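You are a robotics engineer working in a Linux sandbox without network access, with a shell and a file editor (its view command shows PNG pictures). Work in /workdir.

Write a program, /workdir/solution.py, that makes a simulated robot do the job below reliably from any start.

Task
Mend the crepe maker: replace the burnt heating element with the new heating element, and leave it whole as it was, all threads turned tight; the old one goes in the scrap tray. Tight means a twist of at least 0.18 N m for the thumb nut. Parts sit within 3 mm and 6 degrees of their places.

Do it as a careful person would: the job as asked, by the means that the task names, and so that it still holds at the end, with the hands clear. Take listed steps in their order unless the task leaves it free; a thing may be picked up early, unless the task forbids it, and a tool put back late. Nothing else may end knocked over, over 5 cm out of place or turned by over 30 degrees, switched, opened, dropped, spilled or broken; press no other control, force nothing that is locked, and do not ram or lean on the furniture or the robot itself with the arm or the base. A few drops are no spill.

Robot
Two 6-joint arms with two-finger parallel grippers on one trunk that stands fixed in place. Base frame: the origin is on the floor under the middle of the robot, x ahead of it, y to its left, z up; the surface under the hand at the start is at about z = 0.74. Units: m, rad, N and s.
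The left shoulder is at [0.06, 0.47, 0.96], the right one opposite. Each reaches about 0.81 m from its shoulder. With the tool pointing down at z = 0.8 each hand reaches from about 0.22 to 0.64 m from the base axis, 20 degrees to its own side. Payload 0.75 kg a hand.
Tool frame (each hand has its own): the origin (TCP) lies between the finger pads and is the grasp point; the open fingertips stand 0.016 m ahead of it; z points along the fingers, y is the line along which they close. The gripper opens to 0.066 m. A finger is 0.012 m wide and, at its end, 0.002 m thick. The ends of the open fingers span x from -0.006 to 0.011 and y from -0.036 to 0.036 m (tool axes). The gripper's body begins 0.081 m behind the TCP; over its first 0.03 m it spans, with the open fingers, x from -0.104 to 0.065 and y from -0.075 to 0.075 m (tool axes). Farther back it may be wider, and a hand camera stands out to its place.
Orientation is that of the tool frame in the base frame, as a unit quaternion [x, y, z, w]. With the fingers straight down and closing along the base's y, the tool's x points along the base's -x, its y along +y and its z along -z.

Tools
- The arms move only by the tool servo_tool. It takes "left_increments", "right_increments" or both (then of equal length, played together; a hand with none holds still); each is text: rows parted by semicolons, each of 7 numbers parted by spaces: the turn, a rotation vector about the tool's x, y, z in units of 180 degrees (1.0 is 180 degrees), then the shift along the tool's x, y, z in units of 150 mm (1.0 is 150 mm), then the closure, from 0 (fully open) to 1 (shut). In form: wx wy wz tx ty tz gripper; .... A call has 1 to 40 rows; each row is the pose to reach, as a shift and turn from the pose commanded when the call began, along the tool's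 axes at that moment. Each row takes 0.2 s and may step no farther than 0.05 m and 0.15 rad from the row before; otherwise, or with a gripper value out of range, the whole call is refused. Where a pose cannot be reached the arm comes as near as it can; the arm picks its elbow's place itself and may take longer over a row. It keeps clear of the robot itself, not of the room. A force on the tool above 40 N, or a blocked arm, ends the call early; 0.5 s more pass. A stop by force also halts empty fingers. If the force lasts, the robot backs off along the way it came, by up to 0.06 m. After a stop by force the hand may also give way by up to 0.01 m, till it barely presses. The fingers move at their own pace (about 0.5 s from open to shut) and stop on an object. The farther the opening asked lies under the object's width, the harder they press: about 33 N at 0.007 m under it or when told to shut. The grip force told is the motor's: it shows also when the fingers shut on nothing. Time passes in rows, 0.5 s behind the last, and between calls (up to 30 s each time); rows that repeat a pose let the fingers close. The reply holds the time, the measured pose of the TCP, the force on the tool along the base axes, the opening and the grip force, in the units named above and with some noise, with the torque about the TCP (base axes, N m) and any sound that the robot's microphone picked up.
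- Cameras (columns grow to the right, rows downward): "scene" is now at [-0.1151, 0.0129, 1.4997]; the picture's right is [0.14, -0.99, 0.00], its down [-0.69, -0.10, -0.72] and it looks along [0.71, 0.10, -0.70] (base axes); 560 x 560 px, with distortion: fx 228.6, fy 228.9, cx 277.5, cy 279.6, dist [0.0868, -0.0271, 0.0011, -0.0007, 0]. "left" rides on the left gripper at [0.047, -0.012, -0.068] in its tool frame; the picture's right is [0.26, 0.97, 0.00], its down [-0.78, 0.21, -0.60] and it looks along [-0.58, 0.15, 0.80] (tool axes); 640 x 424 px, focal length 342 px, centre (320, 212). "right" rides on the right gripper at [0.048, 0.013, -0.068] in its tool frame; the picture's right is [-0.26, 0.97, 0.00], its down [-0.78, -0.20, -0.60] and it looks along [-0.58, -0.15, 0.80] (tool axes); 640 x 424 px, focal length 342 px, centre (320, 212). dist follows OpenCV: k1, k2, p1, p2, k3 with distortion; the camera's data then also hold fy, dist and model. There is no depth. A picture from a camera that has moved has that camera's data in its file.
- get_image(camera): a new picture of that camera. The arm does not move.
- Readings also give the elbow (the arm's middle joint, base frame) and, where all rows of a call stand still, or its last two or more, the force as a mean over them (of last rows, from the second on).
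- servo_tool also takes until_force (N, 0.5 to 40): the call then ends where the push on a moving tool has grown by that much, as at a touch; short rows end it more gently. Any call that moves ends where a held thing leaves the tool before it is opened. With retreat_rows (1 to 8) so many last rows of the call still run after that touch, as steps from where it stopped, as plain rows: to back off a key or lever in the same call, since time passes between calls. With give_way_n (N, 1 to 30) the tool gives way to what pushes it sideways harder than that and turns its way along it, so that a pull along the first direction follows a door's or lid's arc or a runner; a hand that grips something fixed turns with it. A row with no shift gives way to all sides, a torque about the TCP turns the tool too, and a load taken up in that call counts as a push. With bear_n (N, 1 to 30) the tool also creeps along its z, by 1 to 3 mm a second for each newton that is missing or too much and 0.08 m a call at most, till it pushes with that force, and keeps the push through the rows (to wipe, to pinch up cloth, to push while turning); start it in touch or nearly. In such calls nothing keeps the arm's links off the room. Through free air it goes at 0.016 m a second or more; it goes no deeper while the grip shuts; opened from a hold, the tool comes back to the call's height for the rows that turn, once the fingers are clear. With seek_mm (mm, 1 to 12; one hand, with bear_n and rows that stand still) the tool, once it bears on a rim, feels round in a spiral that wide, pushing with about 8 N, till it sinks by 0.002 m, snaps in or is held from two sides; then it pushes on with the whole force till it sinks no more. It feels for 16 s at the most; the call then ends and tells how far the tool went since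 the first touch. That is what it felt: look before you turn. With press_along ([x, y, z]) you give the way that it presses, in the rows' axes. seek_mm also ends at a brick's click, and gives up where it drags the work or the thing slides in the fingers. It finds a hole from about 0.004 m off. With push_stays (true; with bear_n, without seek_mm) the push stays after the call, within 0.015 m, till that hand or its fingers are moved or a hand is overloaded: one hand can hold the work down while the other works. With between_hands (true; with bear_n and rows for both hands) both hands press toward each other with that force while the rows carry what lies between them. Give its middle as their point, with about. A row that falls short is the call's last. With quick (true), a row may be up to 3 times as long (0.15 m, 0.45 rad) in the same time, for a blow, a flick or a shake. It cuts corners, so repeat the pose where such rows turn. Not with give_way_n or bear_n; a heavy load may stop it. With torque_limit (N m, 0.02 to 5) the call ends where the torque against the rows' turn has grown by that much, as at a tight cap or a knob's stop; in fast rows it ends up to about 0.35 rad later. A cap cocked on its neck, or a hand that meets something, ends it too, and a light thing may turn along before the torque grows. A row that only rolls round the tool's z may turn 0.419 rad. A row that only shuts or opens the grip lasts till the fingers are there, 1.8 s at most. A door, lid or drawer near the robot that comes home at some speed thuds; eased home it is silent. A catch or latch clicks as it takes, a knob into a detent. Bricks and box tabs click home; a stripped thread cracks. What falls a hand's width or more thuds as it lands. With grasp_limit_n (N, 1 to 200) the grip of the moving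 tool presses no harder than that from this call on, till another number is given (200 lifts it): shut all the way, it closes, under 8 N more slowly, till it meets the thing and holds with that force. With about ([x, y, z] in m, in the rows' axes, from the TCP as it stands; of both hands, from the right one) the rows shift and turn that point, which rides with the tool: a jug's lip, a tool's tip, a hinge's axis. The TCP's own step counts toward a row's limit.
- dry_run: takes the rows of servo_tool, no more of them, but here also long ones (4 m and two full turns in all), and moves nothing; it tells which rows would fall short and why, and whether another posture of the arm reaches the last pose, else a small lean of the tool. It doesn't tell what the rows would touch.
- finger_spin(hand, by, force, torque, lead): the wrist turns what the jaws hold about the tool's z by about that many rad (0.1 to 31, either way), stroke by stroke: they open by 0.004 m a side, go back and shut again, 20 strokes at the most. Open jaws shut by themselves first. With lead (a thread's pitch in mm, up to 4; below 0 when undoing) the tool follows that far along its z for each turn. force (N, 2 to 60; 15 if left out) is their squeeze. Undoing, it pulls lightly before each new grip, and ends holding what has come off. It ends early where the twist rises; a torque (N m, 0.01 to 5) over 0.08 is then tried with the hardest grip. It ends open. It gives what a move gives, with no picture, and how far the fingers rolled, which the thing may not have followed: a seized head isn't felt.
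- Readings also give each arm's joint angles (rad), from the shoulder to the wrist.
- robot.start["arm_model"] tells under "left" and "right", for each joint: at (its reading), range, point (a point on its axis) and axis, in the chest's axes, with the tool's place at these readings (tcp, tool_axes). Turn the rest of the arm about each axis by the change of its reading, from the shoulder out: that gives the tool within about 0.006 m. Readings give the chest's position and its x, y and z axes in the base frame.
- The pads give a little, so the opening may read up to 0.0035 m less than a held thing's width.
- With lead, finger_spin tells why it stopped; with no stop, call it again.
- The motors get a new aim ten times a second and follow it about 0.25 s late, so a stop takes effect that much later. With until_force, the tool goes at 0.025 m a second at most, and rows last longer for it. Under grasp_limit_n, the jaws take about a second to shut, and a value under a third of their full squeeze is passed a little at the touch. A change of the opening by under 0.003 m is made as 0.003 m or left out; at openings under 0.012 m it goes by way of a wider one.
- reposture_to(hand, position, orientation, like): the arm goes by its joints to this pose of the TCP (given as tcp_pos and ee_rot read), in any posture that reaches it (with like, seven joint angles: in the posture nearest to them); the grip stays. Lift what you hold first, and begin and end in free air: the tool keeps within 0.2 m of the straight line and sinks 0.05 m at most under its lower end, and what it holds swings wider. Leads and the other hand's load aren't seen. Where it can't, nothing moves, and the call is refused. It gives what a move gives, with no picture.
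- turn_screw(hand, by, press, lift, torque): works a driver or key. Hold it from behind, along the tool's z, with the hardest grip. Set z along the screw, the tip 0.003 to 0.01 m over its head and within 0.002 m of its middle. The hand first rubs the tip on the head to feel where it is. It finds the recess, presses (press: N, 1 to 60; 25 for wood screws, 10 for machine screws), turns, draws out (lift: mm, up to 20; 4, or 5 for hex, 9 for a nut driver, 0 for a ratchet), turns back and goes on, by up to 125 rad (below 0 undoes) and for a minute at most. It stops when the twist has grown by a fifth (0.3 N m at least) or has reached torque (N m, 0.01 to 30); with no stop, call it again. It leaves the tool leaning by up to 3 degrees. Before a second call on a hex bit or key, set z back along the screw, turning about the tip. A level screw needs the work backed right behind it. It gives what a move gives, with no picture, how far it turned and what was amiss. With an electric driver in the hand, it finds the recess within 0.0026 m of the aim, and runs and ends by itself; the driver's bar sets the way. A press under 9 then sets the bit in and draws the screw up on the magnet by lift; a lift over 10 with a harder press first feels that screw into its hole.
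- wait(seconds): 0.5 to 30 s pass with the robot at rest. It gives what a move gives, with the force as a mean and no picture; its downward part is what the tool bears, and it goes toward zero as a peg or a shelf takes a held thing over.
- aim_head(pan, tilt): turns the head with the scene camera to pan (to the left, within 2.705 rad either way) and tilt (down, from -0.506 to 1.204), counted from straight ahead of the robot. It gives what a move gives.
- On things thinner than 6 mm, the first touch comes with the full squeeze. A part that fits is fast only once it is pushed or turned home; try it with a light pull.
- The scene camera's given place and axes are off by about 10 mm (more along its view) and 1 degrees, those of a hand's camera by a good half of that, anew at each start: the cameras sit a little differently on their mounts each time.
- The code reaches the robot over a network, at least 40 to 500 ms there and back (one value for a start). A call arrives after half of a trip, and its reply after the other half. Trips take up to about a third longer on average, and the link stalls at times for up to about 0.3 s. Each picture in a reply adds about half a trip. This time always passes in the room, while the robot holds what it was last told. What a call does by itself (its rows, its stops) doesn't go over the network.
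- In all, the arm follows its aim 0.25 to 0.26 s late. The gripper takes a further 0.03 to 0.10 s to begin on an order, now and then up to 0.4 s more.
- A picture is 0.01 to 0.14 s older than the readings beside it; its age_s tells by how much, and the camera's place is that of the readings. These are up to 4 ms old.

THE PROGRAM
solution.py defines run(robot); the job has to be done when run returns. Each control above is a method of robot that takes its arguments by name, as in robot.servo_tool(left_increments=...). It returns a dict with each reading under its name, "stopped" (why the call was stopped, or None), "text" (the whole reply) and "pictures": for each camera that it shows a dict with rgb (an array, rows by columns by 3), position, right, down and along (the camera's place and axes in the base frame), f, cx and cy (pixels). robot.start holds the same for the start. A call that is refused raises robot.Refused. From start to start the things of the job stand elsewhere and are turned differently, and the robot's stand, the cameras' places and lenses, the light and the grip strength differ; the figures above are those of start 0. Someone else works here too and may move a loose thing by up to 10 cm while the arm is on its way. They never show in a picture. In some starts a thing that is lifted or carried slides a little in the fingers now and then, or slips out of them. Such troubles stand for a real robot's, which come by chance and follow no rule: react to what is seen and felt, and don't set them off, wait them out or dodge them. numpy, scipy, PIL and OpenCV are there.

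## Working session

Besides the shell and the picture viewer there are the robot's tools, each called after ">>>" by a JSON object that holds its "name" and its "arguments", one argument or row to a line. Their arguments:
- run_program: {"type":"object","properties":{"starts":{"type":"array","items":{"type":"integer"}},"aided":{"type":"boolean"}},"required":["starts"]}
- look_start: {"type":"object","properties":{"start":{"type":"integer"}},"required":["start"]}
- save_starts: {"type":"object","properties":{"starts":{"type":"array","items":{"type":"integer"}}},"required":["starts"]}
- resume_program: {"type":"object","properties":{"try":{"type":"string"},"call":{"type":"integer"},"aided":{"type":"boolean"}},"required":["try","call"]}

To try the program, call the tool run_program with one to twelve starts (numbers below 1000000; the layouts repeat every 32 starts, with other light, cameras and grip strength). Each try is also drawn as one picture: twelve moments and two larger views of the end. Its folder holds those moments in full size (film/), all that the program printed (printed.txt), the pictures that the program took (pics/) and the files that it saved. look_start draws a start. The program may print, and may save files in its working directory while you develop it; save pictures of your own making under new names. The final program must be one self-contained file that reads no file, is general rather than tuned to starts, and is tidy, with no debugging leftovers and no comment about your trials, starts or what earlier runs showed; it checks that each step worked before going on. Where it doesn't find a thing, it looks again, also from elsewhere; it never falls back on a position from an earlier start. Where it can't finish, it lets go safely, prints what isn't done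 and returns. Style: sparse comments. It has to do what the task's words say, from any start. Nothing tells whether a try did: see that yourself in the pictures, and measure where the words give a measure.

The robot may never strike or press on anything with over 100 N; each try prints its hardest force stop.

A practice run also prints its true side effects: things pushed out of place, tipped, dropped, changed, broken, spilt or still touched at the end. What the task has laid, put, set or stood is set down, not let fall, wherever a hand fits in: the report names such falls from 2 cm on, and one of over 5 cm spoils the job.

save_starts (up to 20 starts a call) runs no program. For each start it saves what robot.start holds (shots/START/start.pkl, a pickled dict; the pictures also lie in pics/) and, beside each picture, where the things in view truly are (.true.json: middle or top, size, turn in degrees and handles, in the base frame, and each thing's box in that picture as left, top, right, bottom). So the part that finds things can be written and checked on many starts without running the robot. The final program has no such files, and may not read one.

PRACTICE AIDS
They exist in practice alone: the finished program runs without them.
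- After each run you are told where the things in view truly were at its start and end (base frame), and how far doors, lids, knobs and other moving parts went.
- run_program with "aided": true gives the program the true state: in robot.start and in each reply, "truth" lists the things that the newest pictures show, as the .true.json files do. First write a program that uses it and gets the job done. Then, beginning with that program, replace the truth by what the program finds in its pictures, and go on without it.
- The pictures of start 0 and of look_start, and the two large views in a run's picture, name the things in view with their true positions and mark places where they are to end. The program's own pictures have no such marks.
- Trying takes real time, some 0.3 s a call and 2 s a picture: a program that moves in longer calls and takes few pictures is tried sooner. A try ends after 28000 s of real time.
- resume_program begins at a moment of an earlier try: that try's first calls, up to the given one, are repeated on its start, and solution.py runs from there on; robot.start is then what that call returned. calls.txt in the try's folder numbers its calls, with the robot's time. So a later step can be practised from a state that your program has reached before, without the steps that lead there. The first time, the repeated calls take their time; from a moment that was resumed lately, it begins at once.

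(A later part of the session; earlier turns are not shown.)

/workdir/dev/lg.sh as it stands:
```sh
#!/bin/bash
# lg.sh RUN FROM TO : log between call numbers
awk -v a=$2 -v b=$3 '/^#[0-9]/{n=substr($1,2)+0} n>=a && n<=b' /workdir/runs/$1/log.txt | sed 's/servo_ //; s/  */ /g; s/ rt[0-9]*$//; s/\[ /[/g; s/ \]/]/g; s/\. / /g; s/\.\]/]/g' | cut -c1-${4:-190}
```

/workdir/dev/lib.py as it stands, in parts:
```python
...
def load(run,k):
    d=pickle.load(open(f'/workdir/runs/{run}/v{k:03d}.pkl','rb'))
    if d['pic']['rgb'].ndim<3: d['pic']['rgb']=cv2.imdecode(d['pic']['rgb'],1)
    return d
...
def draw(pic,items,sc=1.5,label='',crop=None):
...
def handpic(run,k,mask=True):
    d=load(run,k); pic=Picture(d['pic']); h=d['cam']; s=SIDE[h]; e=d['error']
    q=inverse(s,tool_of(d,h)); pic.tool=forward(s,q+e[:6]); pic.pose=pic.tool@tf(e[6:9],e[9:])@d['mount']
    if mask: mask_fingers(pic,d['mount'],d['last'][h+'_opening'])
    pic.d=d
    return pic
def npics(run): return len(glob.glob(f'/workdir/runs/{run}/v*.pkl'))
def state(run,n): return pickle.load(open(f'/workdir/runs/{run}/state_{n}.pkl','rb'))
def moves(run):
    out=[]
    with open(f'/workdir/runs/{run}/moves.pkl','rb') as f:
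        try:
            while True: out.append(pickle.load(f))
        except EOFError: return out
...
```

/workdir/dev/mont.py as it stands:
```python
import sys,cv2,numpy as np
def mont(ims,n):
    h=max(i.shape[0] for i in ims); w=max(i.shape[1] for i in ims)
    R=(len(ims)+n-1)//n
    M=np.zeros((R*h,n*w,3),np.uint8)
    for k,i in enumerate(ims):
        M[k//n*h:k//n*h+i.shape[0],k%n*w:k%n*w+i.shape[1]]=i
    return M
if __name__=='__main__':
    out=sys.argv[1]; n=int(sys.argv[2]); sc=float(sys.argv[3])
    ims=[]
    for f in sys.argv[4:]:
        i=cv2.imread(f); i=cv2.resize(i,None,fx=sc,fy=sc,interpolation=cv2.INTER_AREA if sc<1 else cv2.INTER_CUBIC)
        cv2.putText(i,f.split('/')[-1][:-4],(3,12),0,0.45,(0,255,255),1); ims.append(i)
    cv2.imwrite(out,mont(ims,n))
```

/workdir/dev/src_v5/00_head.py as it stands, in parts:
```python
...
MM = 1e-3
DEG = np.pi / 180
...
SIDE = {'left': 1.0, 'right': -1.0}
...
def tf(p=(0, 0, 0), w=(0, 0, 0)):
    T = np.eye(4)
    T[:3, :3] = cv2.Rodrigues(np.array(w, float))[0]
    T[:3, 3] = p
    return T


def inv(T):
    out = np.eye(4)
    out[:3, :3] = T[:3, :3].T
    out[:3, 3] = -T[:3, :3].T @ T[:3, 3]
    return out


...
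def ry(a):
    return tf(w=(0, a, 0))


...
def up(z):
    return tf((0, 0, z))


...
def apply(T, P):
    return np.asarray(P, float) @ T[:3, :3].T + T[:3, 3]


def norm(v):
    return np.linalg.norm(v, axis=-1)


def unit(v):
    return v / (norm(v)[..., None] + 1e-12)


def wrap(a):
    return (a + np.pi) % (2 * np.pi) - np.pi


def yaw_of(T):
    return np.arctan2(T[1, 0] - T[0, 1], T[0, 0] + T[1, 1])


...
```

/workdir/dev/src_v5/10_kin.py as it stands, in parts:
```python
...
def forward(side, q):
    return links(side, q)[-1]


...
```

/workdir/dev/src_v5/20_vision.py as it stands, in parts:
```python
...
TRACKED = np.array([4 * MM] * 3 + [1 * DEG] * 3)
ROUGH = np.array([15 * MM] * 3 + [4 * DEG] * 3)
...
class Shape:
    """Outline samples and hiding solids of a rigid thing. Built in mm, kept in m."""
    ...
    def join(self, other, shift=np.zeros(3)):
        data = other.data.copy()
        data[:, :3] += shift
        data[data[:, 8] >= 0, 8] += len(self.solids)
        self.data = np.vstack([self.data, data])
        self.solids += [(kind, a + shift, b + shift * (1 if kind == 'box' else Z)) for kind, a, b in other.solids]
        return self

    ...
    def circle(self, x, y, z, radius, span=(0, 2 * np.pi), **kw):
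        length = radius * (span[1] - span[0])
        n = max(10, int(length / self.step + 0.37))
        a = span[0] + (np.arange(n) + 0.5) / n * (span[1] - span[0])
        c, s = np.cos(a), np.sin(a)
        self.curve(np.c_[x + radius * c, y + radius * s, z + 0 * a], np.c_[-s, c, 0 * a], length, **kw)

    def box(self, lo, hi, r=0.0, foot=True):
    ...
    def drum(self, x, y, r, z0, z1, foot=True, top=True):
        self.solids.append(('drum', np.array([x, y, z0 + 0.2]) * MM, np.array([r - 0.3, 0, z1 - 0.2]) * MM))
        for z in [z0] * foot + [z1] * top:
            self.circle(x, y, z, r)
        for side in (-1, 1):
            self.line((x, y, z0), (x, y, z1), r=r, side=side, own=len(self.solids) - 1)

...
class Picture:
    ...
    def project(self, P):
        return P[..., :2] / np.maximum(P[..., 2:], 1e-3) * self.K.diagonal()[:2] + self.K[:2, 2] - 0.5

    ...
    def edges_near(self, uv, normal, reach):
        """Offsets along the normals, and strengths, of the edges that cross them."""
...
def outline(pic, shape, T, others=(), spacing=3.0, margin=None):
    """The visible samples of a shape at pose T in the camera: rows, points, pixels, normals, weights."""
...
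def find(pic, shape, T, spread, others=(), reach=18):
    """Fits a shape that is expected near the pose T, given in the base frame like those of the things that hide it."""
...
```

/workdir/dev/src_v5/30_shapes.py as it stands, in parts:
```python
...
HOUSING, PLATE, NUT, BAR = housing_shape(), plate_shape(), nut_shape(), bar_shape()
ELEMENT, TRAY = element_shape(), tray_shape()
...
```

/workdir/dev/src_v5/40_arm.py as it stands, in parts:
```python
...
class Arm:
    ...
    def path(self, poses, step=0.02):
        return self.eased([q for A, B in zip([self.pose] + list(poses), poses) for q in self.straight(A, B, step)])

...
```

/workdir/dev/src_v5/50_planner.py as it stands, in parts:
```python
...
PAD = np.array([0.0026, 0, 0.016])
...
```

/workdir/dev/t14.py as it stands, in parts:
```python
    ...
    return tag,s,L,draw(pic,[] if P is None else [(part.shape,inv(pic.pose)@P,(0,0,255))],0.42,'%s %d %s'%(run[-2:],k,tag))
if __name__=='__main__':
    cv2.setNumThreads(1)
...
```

View /workdir/pics/a.png

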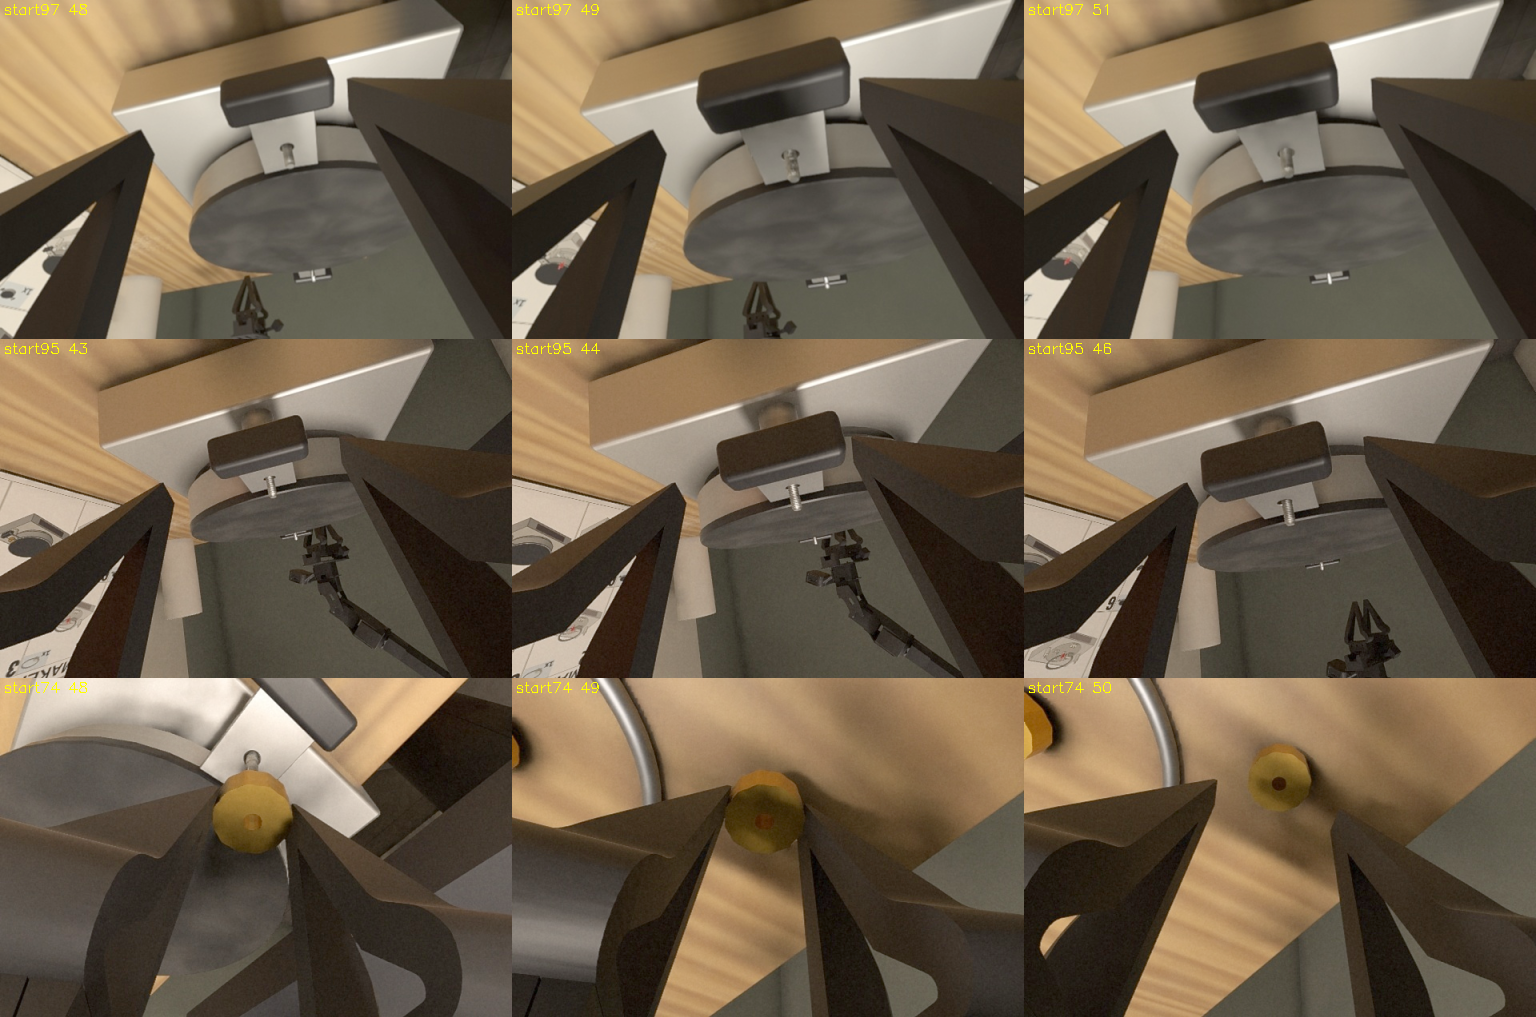

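```bash
cd /workdir/dev; cat > t15.py <<'E'
from lib import *
import re
runs=sorted(os.path.basename(p) for p in glob.glob('/workdir/runs/01[567]_*'))
for run in runs:
    if not os.path.exists(f'/workdir/runs/{run}/state_5.pkl'): continue
    c0=state(run,5)['call']; c1=state(run,6)['call'] if os.path.exists(f'/workdir/runs/{run}/state_6.pkl') else c0+12
    views=[(load(run,k)) for k in range(1,npics(run)+1) if k<90]
    views=[d for d in views if c0<d['call']<=c1+3]
    out=[]
    for m in moves(run):
        if c0<m['call']<=c1 and m['op']>0.06 and m['cmd']:
            nxt=[d for d in views if d['call']>m['call'] and d['cam']==m['arm']]
            if not nxt: continue
            d=nxt[0]; s=SIDE[m['arm']]
            T=forward(s,m['q']+d['error'][:6]); H=d['anchor']@tf((-s*0.167,0,0.102))
            p=apply(inv(H)@T,PAD)*1e3
            if p[2]<90: out.append('%s#%d %s yaw%.0f'%(m['arm'][0],m['call'],np.round(p,1),wrap(2*yaw_of(inv(H)@T@ry(np.pi)))/2/DEG))
    print(run,' | '.join(out[:7]))
E
python3 t15.py
```

```text
015_start34 r#130 [46.   3.4 35.8] yaw1 | r#132 [14.7  3.  16.5] yaw-0 | r#134 [0.8 2.1 1.3] yaw-0 | r#135 [ 0.5  0.8 -1.3] yaw0 | l#136 [-9.4  0.2 64. ] yaw-0 | l#138 [-5.8  0.5 24.8] yaw-0 | l#140 [-2.2 -0.2  1.9] yaw-0
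015_start35 r#150 [29.2 -8.2 45.2] yaw1 | r#152 [ 9.   1.7 23.7] yaw-0 | r#154 [ 3.4  5.4 -0.4] yaw-0 | r#155 [-1.1  1.7 -0.2] yaw-0 | l#156 [-12.3  -2.3  63.8] yaw-0 | l#158 [-5.4  0.6 26.5] yaw-0 | l#160 [0.5 1.  1.3] yaw-0
015_start41 r#143 [16.  -2.8 51. ] yaw0 | r#145 [ 5.7 -0.1 25.2] yaw0 | r#147 [ 1.8  0.7 -1.9] yaw-0 | r#148 [ 1.3  0.8 -2.2] yaw-0 | r#149 [ 0.2  2.9 -2.1] yaw-0 | l#150 [-22.8  -1.   67.6] yaw-1 | l#152 [-8.5  1.2 26.3] yaw0
015_start48 r#147 [17.6 -5.4 52.6] yaw1 | r#149 [ 5.8 -0.4 24.4] yaw0 | r#151 [ 4.7  1.3 -3.4] yaw-0 | r#152 [ 1.5  2.3 -1.3] yaw-0 | r#153 [ 0.6  1.9 -1.9] yaw-0 | l#154 [-28.6  -1.3  65.8] yaw-1 | l#156 [-11.9   0.   21.8] yaw-0
015_start58 r#131 [16.9  2.1 53.1] yaw0 | r#133 [ 7.1  3.4 25.8] yaw-0 | r#135 [ 1.5  2.3 -1.6] yaw-0 | r#136 [ 2.   3.9 -2. ] yaw-0 | r#137 [ 1.1  0.2 -1.7] yaw-0 | l#138 [-20.6  -5.8  64.3] yaw-1 | l#140 [-8.3  3.  24.1] yaw-0
015_start62 r#118 [28.2  1.5 48.3] yaw-0 | r#120 [10.4  2.6 21.9] yaw-0 | r#122 [ 1.1  4.9 -0.2] yaw-0 | r#123 [ 0.6  1.3 -0.2] yaw0 | l#124 [-7.  -3.1 63. ] yaw-1 | l#126 [-6.8  3.4 27.6] yaw0 | l#128 [-0.9 -0.4  0.2] yaw0
016_start68 r#146 [44.4  0.8 42.2] yaw0 | r#148 [16.7  2.  18.8] yaw-1 | r#150 [0.4 1.8 0.7] yaw-0 | r#151 [0.2 1.  0.4] yaw-0 | l#152 [-21.   -1.5  64.2] yaw-1 | l#154 [-9.5  1.2 23.8] yaw-0 | l#156 [-0.4 -0.7  0.6] yaw-0
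016_start70 r#185 [29.3  0.8 45.9] yaw0 | r#187 [10.1  3.7 23.1] yaw-0 | r#189 [-1.2  0.2  0.9] yaw-0 | l#190 [-21.8   0.   65.7] yaw-1 | l#192 [-8.1  2.  29.5] yaw-0 | l#194 [ 0.6 -1.5 -1. ] yaw-0 | l#195 [ 1.1 -2.2 -2.3] yaw-0
017_start101 r#131 [27.5  3.6 52.6] yaw0 | r#133 [ 8.2 -0.1 22.3] yaw-0 | r#135 [-0.2  1.   1.2] yaw0 | l#136 [-16.6   1.9  73.6] yaw-1 | l#138 [-11.6  -0.4  11.6] yaw0 | l#140 [-1.8 -2.5 -3.4] yaw0 | l#141 [-1.5 -0.6 -0.1] yaw0
017_start74 r#167 [27.6  0.2 43.9] yaw0 | r#169 [11.5  4.1 26.4] yaw-0 | r#171 [-1.2  0.3  0.4] yaw0 | l#172 [-13.   -0.3  69.1] yaw-1 | l#174 [-6.1  0.4 24.1] yaw0 | l#176 [ 0.5 -0.8  1.2] yaw0 | l#191 [428.2  14.5 -44.8] yaw5
017_start75 r#139 [51.9 -3.8 36.7] yaw0 | r#141 [16.5  5.4 20.5] yaw-1 | r#143 [ 0.3  0.7 -1.1] yaw0 | l#144 [-13.7  -0.   67.9] yaw-0 | l#146 [-4.6  1.  27.5] yaw-0 | l#148 [-0.2 -0.9 -0.2] yaw-0 | l#163 [422.8 -27.8 -45.2] yaw-0
017_start78 r#131 [26.4 -3.2 54.9] yaw-0 | r#133 [ 9.6  3.  23.2] yaw-0 | r#135 [ 0.8  1.4 -0.3] yaw-0 | r#136 [ 0.4  1.2 -0.6] yaw-0 | l#137 [-9.   0.7 68.2] yaw-1 | l#139 [-6.7  0.6 29.6] yaw-0 | l#141 [-0.3  0.6  0.5] yaw0
017_start82 r#135 [38.6  3.4 46.3] yaw0 | r#137 [14.5  3.5 21.9] yaw-0 | r#139 [-0.1  0.9 -0.9] yaw-1 | l#140 [-37.5   2.3  60.7] yaw-1 | l#142 [-15.3  -0.8  19.4] yaw-0 | l#144 [-0.  -0.3  1.3] yaw0 | l#159 [560.2 -93.  -52.8] yaw15
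017_start83 r#132 [28.6 -7.4 49.8] yaw1 | r#134 [ 8.9  0.8 23.7] yaw-0 | r#136 [ 3.5  2.9 -0.3] yaw-0 | r#137 [-0.4  1.4 -0.2] yaw0 | l#138 [-10.7  -0.3  69. ] yaw-0 | l#140 [-5.4  0.8 26.8] yaw0 | l#142 [0.1 0.5 0.1] yaw0
017_start85 r#149 [45.5 -2.8 35.9] yaw0 | r#151 [17.2  4.3 20.7] yaw-1 | r#153 [-0.  -0.8 -0.4] yaw0 | l#154 [-30.1  -0.5  62. ] yaw-1 | l#156 [-13.1   0.3  21.6] yaw-0 | l#158 [-1.3  0.5  0.3] yaw-0 | l#173 [417.2 -19.7 -52.9] yaw10
017_start89 r#131 [27.1 -2.9 51.9] yaw0 | r#133 [ 7.2  3.3 25.6] yaw-1 | r#135 [-0.5  3.7  0. ] yaw-1 | r#136 [-0.7  0.3  0.4] yaw-0 | l#137 [-19.6  -1.1  62.6] yaw-1 | l#139 [-8.9  2.7 26.4] yaw0 | l#141 [-0.9 -0.8 -0.1] yaw0
017_start91 r#142 [14.7  1.2 61.3] yaw-1 | r#144 [ 5.1  2.1 23.8] yaw-0 | r#146 [-0.7  3.9  3.2] yaw0 | r#147 [ 1.2  0.8 -3.1] yaw0 | r#148 [-1.1  2.3  1.5] yaw-0 | l#149 [-10.5  -1.6  66.4] yaw-1 | l#151 [-7.7 -1.3 25.1] yaw0
017_start95 r#124 [50.6 -3.3 36.9] yaw0 | r#126 [20.3  5.  17.1] yaw-1 | r#128 [ 8.6  7.  10. ] yaw0 | r#129 [ 8.6  7.  10. ] yaw0 | r#131 [21.7 -2.  55.5] yaw0 | r#132 [34.9 -2.6 51.3] yaw-0 | r#134 [13.6 -5.8 15.3] yaw0
017_start97 r#137 [31.6  0.6 51. ] yaw0 | r#139 [ 9.   4.8 24.4] yaw-0 | r#141 [ 1.3  4.3 12.3] yaw-0 | r#142 [ 0.   4.2 12.5] yaw-0 | r#144 [ 9.   2.  51.8] yaw0 | r#145 [20.6 -1.2 47.4] yaw0 | r#147 [ 8.7 -1.5 29.4] yaw0
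```

```bash
cd /workdir/dev; cat > t16.py <<'E'
from lib import *
class R: start=None
def maker(*parts):
    S=Shape().join(HOUSING)
    for sh,seat in parts: S.join(sh,np.array(seat)*MM)
    return S
M5=maker((PLATE,(0,0,72.5)),(ELEMENT,(0,0,66)),(BAR,(0,0,74.4)),(NUT,(0,0,84.4)))
MF=maker((PLATE,(0,0,72.5)),(ELEMENT,(0,0,66)),(BAR,(0,0,74.4)),(NUT,(0,0,84.4)),(NUT,(-130,0,109)),(NUT,(130,0,109)))
def show(run,k,S,sc=1.2):
    pic=handpic(run,k); fit=find(pic,S,pic.d['anchor'],ROUGH,(),60)
    im=draw(pic,[],sc,'%s %d %.2f %d'%(run,k,fit.share,fit.count))
    rows,P,uv,normal,w=outline(pic,S,fit.T)
    off,st=pic.edges_near(uv,normal,2); good=((st>0.2)&(np.abs(off)<1.3)).any(1)
    for u,g in zip(uv,good): cv2.circle(im,tuple(np.round(((u+.5)*sc-.5)*16).astype(int)),14,(0,255,0) if g else (0,0,255),-1,cv2.LINE_AA,4)
    return im
if __name__=='__main__':
    cv2.imwrite('/workdir/pics/a.png',mont([show('017_start97',51,M5),show('017_start95',46,M5)]+[show('017_start74',int(k),MF) for k in sys.argv[1:]],2))
E
./lg.sh 017_start74 630 662 170
```

```text
#630 1317.2 right=5 R[435.2 -46.3 888.1] F[9.0, 7.7, -0.7] T[0.09, -0.08, -0.01] op 56.1/0 stops so far: 2, the hardest at 40 N
#631 1320.8 right=14 R[355.3 -24.8 1018.9] F[2.0, 0.9, -3.5] T[0.08, -0.06, 0.06] op 65.9/0 stops so far: 2, the hardest at 40 N
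#632 pic 221 right
maker 0.88 595 84 [-3.1 -25.9 0.1 -0.1 -0.1 11.4] [0.7 -0.9 0 -0.6 -0.5 -0.2]
slide [393.5 107.6 740.1 -0.2 -0 -73.6] [488 57.6 740 -0 -0 -93.8]
#633 1330.8 right=36 R[200.1 -696.1 979.9] F[4.2, -4.4, 1.3] T[-0.08, 0.03, -0.1] op 65.9/0 stops so far: 2, the hardest at 40 N
#634 1336.6 left=25 L[361.3 236.4 891.6] F[1.5, -0.3, 2.7] T[0.07, 0.05, 0.08] op 55.9/0 stops so far: 2, the hardest at 40 N
#635 pic 222 left
maker 0.74 483 12 [-1.2 -2.2 -0.3 -0 0.2 0.6] [-0.4 -0.2 -0.2 0 0.3 0]
#636 1338.6 left=1 L[355 229.8 891.5] F[5.5, -4.0, -1.2] T[0.08, 0.03, -0.13] op 55.9/0 stops so far: 2, the hardest at 40 N
#637 1340.2 left=4 L[353.1 231.1 854.6] F[1.2, -0.5, 2.3] T[0.01, 0.05, 0.08] op 55.9/0 stops so far: 2, the hardest at 40 N
#638 1341.9 left=1 L[353.2 231.4 854] F[2.7, 0.0, 3.1] T[-0.16, 0.17, -0.04] op 35.9/33 stops so far: 2, the hardest at 40 N
#639 1345.7 left=15 L[481.3 185.4 851.2] F[-24.3, 15.6, 4.4] T[-0.08, -0.4, -0.38] op 36.3/32 stops so far: 2, the hardest at 40 N
#640 1347.0 left=3 L[492.7 179.2 850.8] F[-28.4, 15.1, 3.9] T[-0.05, -0.38, -0.49] op 36.5/32 stops so far: 2, the hardest at 40 N
** tow left -1 180 [4 5 6] [-28.4, 15.1, 3.9] 0.0365
#641 1348.2 left=2 L[492.1 180.1 851.1] F[1.1, -0.6, 1.5] T[-0.09, -0.1, -0.09] op 36.5/34 stops so far: 2, the hardest at 40 N
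#642 1349.4 left=1 L[491.4 180.4 851.1] F[-2.5, 2.4, -0.3] T[-0.08, -0.03, 0.0] op 55.4/0 stops so far: 2, the hardest at 40 N
#643 1351.2 left=5 L[492.5 179.6 887.5] F[0.5, 0.1, -4.6] T[-0.02, -0.08, -0.04] op 55.4/0 stops so far: 2, the hardest at 40 N
#644 1354.2 left=11 L[434 135.9 1019.9] F[9.5, -7.9, 2.6] T[0.02, -0.12, -0.04] op 65.5/0 stops so far: 2, the hardest at 40 N
#645 pic 223 left
maker 0.90 499 84 [-1.8 -12.4 -0.4 0.1 -0.1 -7.2] [0.9 0.9 -0.6 0.5 -0.8 -0.2]
slide [465.2 57.3 739.6 -0.1 -0.1 -103.2] [488 57.6 740 -0 -0 -93.8]
#646 1362.9 left=30 L[200.3 696.5 979.5] F[2.7, 4.5, 0.9] T[0.1, 0.02, 0.07] op 65.5/0 stops so far: 2, the hardest at 40 N
#647 1370.9 right=36 R[436 -76.5 886.3] F[1.2, 0.9, 2.9] T[-0.1, 0.09, -0.05] op 56.1/0 stops so far: 2, the hardest at 40 N
#648 pic 224 right
maker 0.66 404 60 [0 0 0 0 0 0] [-0.9 -0.5 -0.3 -0.4 0.1 0.3]
** !! slide the maker back: the maker is not where it was expected (call 648)
#649 1373.6 left=2 right=2 L[198.5 695.1 978.9] F[-1.0, -0.5, 0.2] T[0.05, -0.07, -0.05] op 65.5/0 R[435.6 -76.9 885.4] F[-2.8, -2.2, -0.3] T[0.1, -0.02, -0.08] op 56.1/0
#650 1375.4 right=5 R[433.9 -80.8 923] F[0.2, 2.2, -4.1] T[0.04, -0.14, 0.03] op 56.1/0 stops so far: 2, the hardest at 40 N
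#651 1383.0 right=34 R[197.6 -700.8 983.1] F[4.2, -5.5, 0.9] T[-0.08, -0.01, -0.07] op 56.1/0 stops so far: 2, the hardest at 40 N
#652 pic 225 scene
scene maker 0.96 318 [457.9 51.2 736.1 0.2 -0.7 -102.5]
table: maker 0.96 316 [-0.2 0.1 -4 0.5 -0.2 0.2]
#653 1391.7 left=29 L[362.5 122.4 1040.1] F[-5.0, 5.8, -3.5] T[0.01, 0.04, -0.07] op 65.5/0 stops so far: 2, the hardest at 40 N
#654 pic 226 left
maker 0.90 813 84 [-7.7 5.5 0.2 -0.1 -0 -0.8] [0.1 -0.4 0.1 -0.3 -0.1 -0.1]
#655 1396.2 left=9 L[457.7 117.1 992.8] F[-8.9, 4.8, -2.3] T[0.08, -0.02, 0.11] op 65.5/0 stops so far: 2, the hardest at 40 N
#656 pic 227 left
maker 0.95 363 12 [-0.5 -0.8 -0.2 -0 0 0.3] [-0.4 0.1 -0.1 0.1 0.1 0.3]
#657 1400.4 left=13 L[482.6 142.4 955.4] F[0.5, -0.1, 1.2] T[0.03, 0.05, -0.07] op 65.5/0 stops so far: 2, the hardest at 40 N
#658 pic 228 left
maker 0.87 493 12 [0 -0.3 -0.1 0 -0.1 0.2] [1.2 -0.3 1.9 0 -0.9 -0]
table: maker 0.97 318 [7.8 -1.9 -2.2 0.7 -0.1 0.5]
slide [464 58.2 739.9 -0.2 -0.1 -102.9] [488 57.6 740 -0 -0 -93.8]
#659 1408.1 left=30 L[198.2 696.4 983.2] F[3.6, 4.6, 1.8] T[-0.1, 0.01, 0.11] op 65.5/0 stops so far: 2, the hardest at 40 N
#660 1416.0 right=35 R[427.4 -67 888.6] F[0.0, 1.9, 2.9] T[-0.04, 0.09, -0.07] op 56.1/0 stops so far: 2, the hardest at 40 N
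#661 pic 229 right
maker 0.61 379 60 [0 0 0 0 0 0] [-0 0.9 -0.2 -0.4 -0.1 -0.3]
** !! slide the maker back: the maker is not where it was expected (call 661)
#662 1418.9 left=2 right=2 L[197.5 696.4 982.5] F[1.8, 3.1, 1.1] T[-0.06, 0.01, -0.05] op 65.5/0 R[428.4 -68.6 887.1] F[-3.9, -3.4, -0.4] T[0.11, -0.03, -0.01] op 56.1/0 
```

```bash
cd /workdir/dev; python3 t16.py 229 222
```

```text
(no output)
```

View /workdir/pics/a.png

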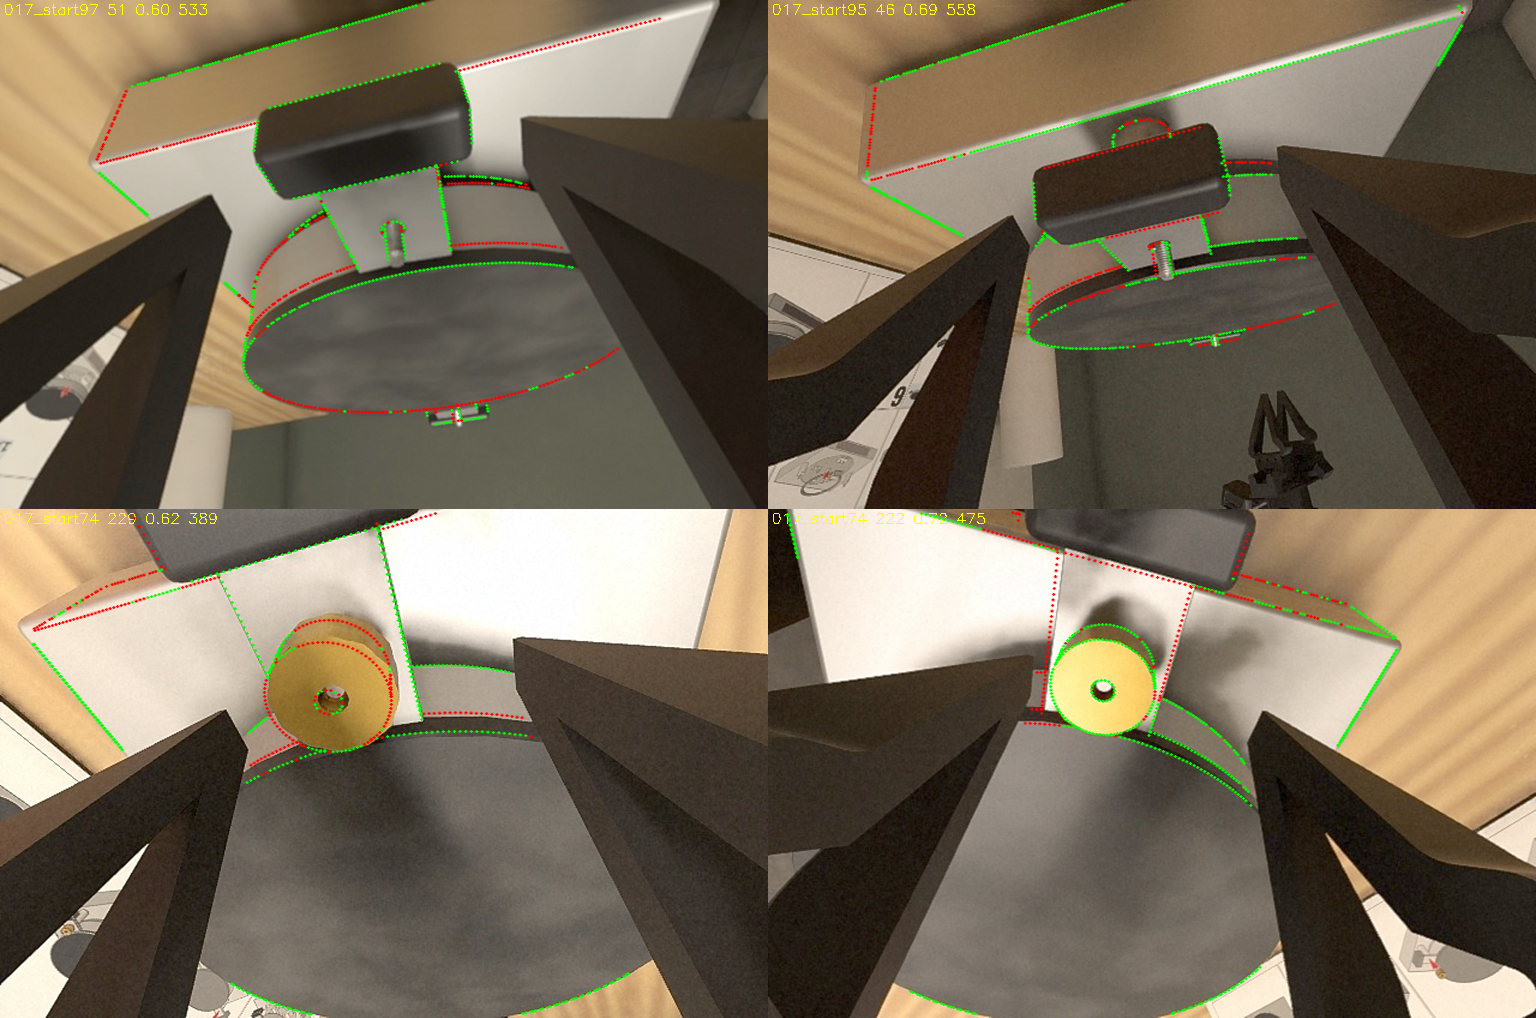

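```bash
cd /workdir/dev; cat > t17.py <<'E'
from t16 import *
import re
rng=np.random.default_rng(int(sys.argv[1]))
runs=sorted(os.path.basename(p) for p in glob.glob('/workdir/runs/01[67]_*'))
res=[]
t0=time.time()
while time.time()-t0<200:
    run=rng.choice(runs)
    st=[state(run,n) for n in range(1,18) if os.path.exists(f'/workdir/runs/{run}/state_{n}.pkl')]
    k=int(rng.integers(8,max(9,npics(run))+1))
    if k>npics(run): continue
    d=load(run,k)
    if d['cam']=='scene': continue
    prev=[s for s in st if s['call']<d['call']]
    if not prev or d['last'][d['cam']+'_opening']<0.034: continue
    fitted=[n for n,p in prev[-1]['parts'].items() if p['fitted']]
    seats={'plate':(PLATE,(0,0,72.5)),'clamp bar':(BAR,(0,0,74.4)),'new element':(ELEMENT,(0,0,66)),'burnt element':(ELEMENT,(0,0,66)),'left thumb nut':(NUT,(-130,0,109)),'right thumb nut':(NUT,(130,0,109)),'inner thumb nut':(NUT,(0,0,84.4))}
    S=maker(*[seats[n] for n in fitted])
    pic=handpic(run,k); M=d['anchor']
    ref=find(pic,S,M,TRACKED,(),12)
    if ref.count<100: continue
    res.append((0,0,ref.share,ref.count,0))
    for _ in range(3):
        dist=rng.choice([0.012,0.025,0.05,0.09]); a=rng.uniform(0,6.3)
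        G=M@tf((dist*np.cos(a),dist*np.sin(a),0),(0,0,rng.normal()*0.1))
        for spread,reach in ((TRACKED,12),(ROUGH,60)):
            f=find(pic,S,G,spread,(),reach)
            eye=inv(ref.T)[:3,3]; p=np.r_[np.clip(eye[:2],-0.13,0.13),0.1]
            err=norm(apply(f.T,p)-apply(ref.T,p))
            res.append((1,reach,f.share,f.count,err))
pickle.dump(np.array(res),open('/tmp/fp%s.pkl'%sys.argv[1],'wb'))
E
export OMP_NUM_THREADS=1; python3 t17.py 1 & python3 t17.py 2; wait; python3 - <<'E'
import pickle,numpy as np
r=np.vstack([pickle.load(open('/tmp/fp%d.pkl'%i,'rb')) for i in (1,2)])
t=r[r[:,0]==0]; print(len(t),np.percentile(t[:,2],[0,1,5,20,50]).round(2)); print(t[t[:,2]<0.7][:,2:4].round(2).tolist())
w=r[(r[:,0]==1)&(r[:,4]>0.006)]; print(len(w)); w=w[np.argsort(-w[:,2])]; print(w[w[:,3]>70][:40,1:].round(3).tolist())
E
```

```text
196 [0.34 0.35 0.37 0.7  0.83]
[[0.36, 480.5], [0.34, 394.0], [0.39, 509.5], [0.66, 599.0], [0.37, 501.0], [0.42, 479.5], [0.47, 436.0], [0.41, 460.0], [0.68, 567.0], [0.37, 508.0], [0.69, 310.0], [0.46, 352.0], [0.35, 476.5], [0.69, 560.0], [0.38, 440.5], [0.43, 277.0], [0.39, 528.0], [0.34, 394.0], [0.39, 506.5], [0.7, 395.0], [0.52, 512.0], [0.35, 408.0], [0.36, 485.5], [0.67, 332.0], [0.65, 419.0], [0.46, 410.0], [0.45, 414.0], [0.4, 356.0], [0.42, 577.5], [0.42, 469.5], [0.43, 537.5], [0.62, 271.0], [0.36, 478.5], [0.35, 422.5], [0.69, 323.0], [0.43, 431.0], [0.35, 410.0], [0.53, 402.0]]
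939
[[60.0, 0.988, 167.0, 0.007], [60.0, 0.976, 165.0, 0.006], [60.0, 0.965, 843.0, 0.007], [60.0, 0.925, 161.0, 0.016], [12.0, 0.899, 329.0, 0.008], [60.0, 0.887, 462.5, 0.009], [12.0, 0.885, 146.0, 0.009], [60.0, 0.87, 457.5, 0.015], [12.0, 0.864, 146.0, 0.026], [60.0, 0.857, 198.0, 0.023], [60.0, 0.828, 241.0, 0.021], [12.0, 0.823, 191.0, 0.025], [12.0, 0.823, 186.0, 0.011], [60.0, 0.811, 146.0, 0.009], [60.0, 0.81, 136.0, 0.116], [60.0, 0.797, 145.0, 0.048], [12.0, 0.783, 90.0, 0.026], [60.0, 0.737, 263.0, 0.01], [60.0, 0.728, 217.0, 0.107], [60.0, 0.718, 381.0, 0.018], [60.0, 0.717, 273.0, 0.008], [60.0, 0.689, 226.0, 0.009], [60.0, 0.686, 292.5, 0.051], [60.0, 0.684, 290.5, 0.055], [60.0, 0.682, 210.0, 0.04], [12.0, 0.671, 96.0, 0.018], [60.0, 0.669, 487.0, 0.011], [12.0, 0.659, 110.0, 0.025], [60.0, 0.653, 198.0, 0.016], [12.0, 0.647, 287.5, 0.055], [60.0, 0.644, 201.0, 0.007], [60.0, 0.642, 351.0, 0.009], [60.0, 0.641, 696.0, 0.01], [12.0, 0.641, 270.0, 0.052], [12.0, 0.639, 348.5, 0.012], [12.0, 0.631, 185.0, 0.007], [60.0, 0.63, 230.0, 0.007], [60.0, 0.628, 199.0, 0.008], [60.0, 0.624, 287.0, 0.007], [60.0, 0.624, 262.0, 0.058]]
```

```bash
cd /workdir/dev; python3 - <<'E'
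import pickle,numpy as np
r=np.vstack([pickle.load(open('/tmp/fp%d.pkl'%i,'rb')) for i in (1,2)])
for reach in (12,60):
    a=r[(r[:,0]==1)&(r[:,1]==reach)]; w=a[a[:,4]>0.015]
    print(reach,len(a),len(w))
    for sh,c in ((0.66,70),(0.66,120),(0.6,250),(0.55,300),(0.5,300),(0.5,350),(0.45,350)): print('  ',sh,c,int(((w[:,2]>sh)&(w[:,3]>c)).sum()))
E
cd ../runs; cat 01[567]*/log.txt | grep -a '^maker' | awk '$3>250 && $2<0.72 {print $2,$3,$4}' | sort -n | tr '\n' '|'
```

```text
12 588 457
   0.66 70 4
   0.66 120 2
   0.6 250 3
   0.55 300 2
   0.5 300 5
   0.5 350 2
   0.45 350 3
60 588 337
   0.66 70 11
   0.66 120 11
   0.6 250 7
   0.55 300 3
   0.5 300 9
   0.5 350 6
   0.45 350 12
0.45 356 60|0.55 413 60|0.59 523 60|0.60 286 12|0.60 375 60|0.60 399 60|0.61 379 60|0.61 518 12|0.62 520 60|0.62 551 60|0.64 257 12|0.64 584 60|0.64 585 60|0.65 587 12|0.66 404 60|0.66 470 12|0.66 518 12|0.66 626 12|0.67 607 12|0.67 608 12|0.67 611 12|0.67 649 12|0.68 261 12|0.68 273 12|0.68 557 12|0.69 486 60|0.69 550 12|0.69 577 12|0.69 583 12|0.69 610 12|0.70 581 12|0.70 642 12|0.71 265 12|0.71 466 12|0.71 509 12|0.71 564 12|0.71 576 12|0.71 585 12|
```

```bash
cd /workdir/dev; grep -a -l -E '^maker 0.(45 356|55 413)' ../runs/01[567]*/log.txt; cat > t18.py <<'E'
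from t16 import *
def plate(rb,zb,rt=109.4,zt=42.3):
    s=Shape(); s.drum(0,0,rt,zb,zt,foot=False); n0=len(s.data); s.circle(0,0,zb,rb); n1=len(s.data)
    s.drum(0, 0, 107.7, 0, 33.2, top=False)
    for g in (-1, 1):
        s.box((100 * g, -17.9, 31), (165 * g, 17.9, 36.5))
        s.box((157.3 * g, -27.7, 21.2), (176.8 * g, 27.7, 41.6), r=3.7)
        s.circle(130 * g, 0, 36.6, 3.9)
    return s,n0,n1
A=[];b=[]
for run in sorted(os.path.basename(p) for p in glob.glob('/workdir/runs/017_*')):
    if not os.path.exists(f'/workdir/runs/{run}/state_5.pkl'): continue
    c0=state(run,5)['call']
    for k in range(1,70):
        if k>npics(run): break
        d=load(run,k)
        if d['cam']=='scene' or not (c0<d['call']<c0+12 or d['call']<22): continue
        pic=handpic(run,k); S,n0,n1=plate(109.4,33.2)
        S0=Shape().join(S); S0.data=np.delete(S0.data,range(n0,n1),0)
        f=find(pic,S0,d['anchor']@up(0.0725),TRACKED,(),12)
        if f.share<0.6 or f.count<150: continue
        rows,P,uv,nrm,w=outline(pic,S,f.T); m=(rows>=n0)&(rows<n1)
        if m.sum()<15: continue
        off,st=pic.edges_near(uv[m],nrm[m],6); P=P[m]; uv=uv[m]; nrm=nrm[m]
        dz=((pic.project(apply(f.T,P+MM*Z))-uv)*nrm).sum(1); dr=((pic.project(apply(f.T,P+MM*unit(P*(1,1,0))))-uv)*nrm).sum(1)
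        o=np.take_along_axis(off,st.argmax(1)[:,None],1)[:,0]; ok=(st.max(1)>0.3)&(np.abs(dz)>1.0)
        if ok.sum()>8:
            print(run[4:],k,d['cam'],'%.2f'%f.share,ok.sum(),'px/mm z %.1f r %.1f'%(np.median(np.abs(dz[ok])),np.median((dr*np.sign(dz))[ok])),'as dz %.2f'%np.median(o[ok]/dz[ok]))
E
python3 t18.py
```

```text
../runs/015_start41/log.txt
../runs/015_start58/log.txt
start101 44 right 0.94 33 px/mm z 1.3 r -1.1 as dz 1.31
start101 45 right 0.89 45 px/mm z 1.6 r -1.1 as dz 1.27
start101 46 left 0.97 36 px/mm z 1.2 r -1.3 as dz 1.48
start101 47 left 0.85 56 px/mm z 1.8 r -1.1 as dz 1.48
start74 51 right 0.83 63 px/mm z 1.5 r -1.2 as dz 1.90
start74 52 right 0.77 59 px/mm z 1.8 r -1.3 as dz 1.29
start74 53 left 0.97 40 px/mm z 1.1 r -1.3 as dz 0.91
start74 54 left 0.90 59 px/mm z 1.6 r -1.4 as dz 1.29
start75 9 left 0.87 11 px/mm z 1.2 r -2.2 as dz -0.10
start75 49 right 0.89 50 px/mm z 1.5 r -0.6 as dz 1.76
start75 50 right 0.82 46 px/mm z 1.8 r -0.6 as dz 1.45
start75 51 left 0.97 34 px/mm z 1.2 r -1.3 as dz 1.08
start75 52 left 0.97 52 px/mm z 1.5 r -1.4 as dz 1.22
start78 47 right 0.94 62 px/mm z 1.3 r -1.2 as dz 1.62
start78 48 right 0.82 65 px/mm z 1.8 r -1.3 as dz 1.88
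start78 49 left 0.97 41 px/mm z 1.1 r -1.4 as dz 0.69
start78 50 left 0.95 59 px/mm z 1.5 r -1.5 as dz 1.00
start82 47 right 0.91 48 px/mm z 1.4 r -0.9 as dz 1.59
start82 48 right 0.80 55 px/mm z 1.8 r -0.9 as dz 1.46
start82 49 left 0.92 40 px/mm z 1.4 r -0.9 as dz 1.59
start82 50 left 0.85 51 px/mm z 1.7 r -0.8 as dz 1.49
start83 46 right 0.91 57 px/mm z 1.3 r -1.1 as dz 1.84
start83 47 right 0.77 56 px/mm z 1.7 r -1.2 as dz 1.70
start83 48 left 0.94 40 px/mm z 1.1 r -1.4 as dz 0.64
start83 49 left 0.96 63 px/mm z 1.6 r -1.5 as dz 1.03
start85 51 right 0.85 50 px/mm z 1.5 r -0.7 as dz 1.83
start85 52 right 0.81 46 px/mm z 1.8 r -0.7 as dz 1.71
start85 53 left 0.89 44 px/mm z 1.4 r -1.0 as dz 1.46
start85 54 left 0.87 54 px/mm z 1.8 r -0.9 as dz 1.39
start89 45 right 0.96 62 px/mm z 1.4 r -1.1 as dz 1.58
start89 46 right 0.77 61 px/mm z 1.8 r -1.2 as dz 1.37
start89 47 left 0.98 41 px/mm z 1.2 r -1.1 as dz 1.24
start89 48 left 0.91 50 px/mm z 1.6 r -1.1 as dz 1.32
start91 47 right 0.92 41 px/mm z 1.2 r -1.4 as dz 1.97
start91 48 right 0.86 57 px/mm z 1.7 r -1.5 as dz 1.84
start91 49 left 0.96 49 px/mm z 1.2 r -1.4 as dz 0.97
start91 50 left 0.91 65 px/mm z 1.7 r -1.4 as dz 1.31
start95 43 right 0.92 45 px/mm z 1.5 r -0.6 as dz 1.50
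start95 44 right 0.87 45 px/mm z 1.7 r -0.6 as dz 1.51
start95 45 right 0.87 42 px/mm z 1.4 r -0.8 as dz 1.39
start97 48 right 0.88 51 px/mm z 1.4 r -1.2 as dz 1.88
start97 49 right 0.71 56 px/mm z 1.8 r -1.3 as dz 1.68
start97 50 right 0.86 58 px/mm z 1.4 r -1.3 as dz 1.91
```

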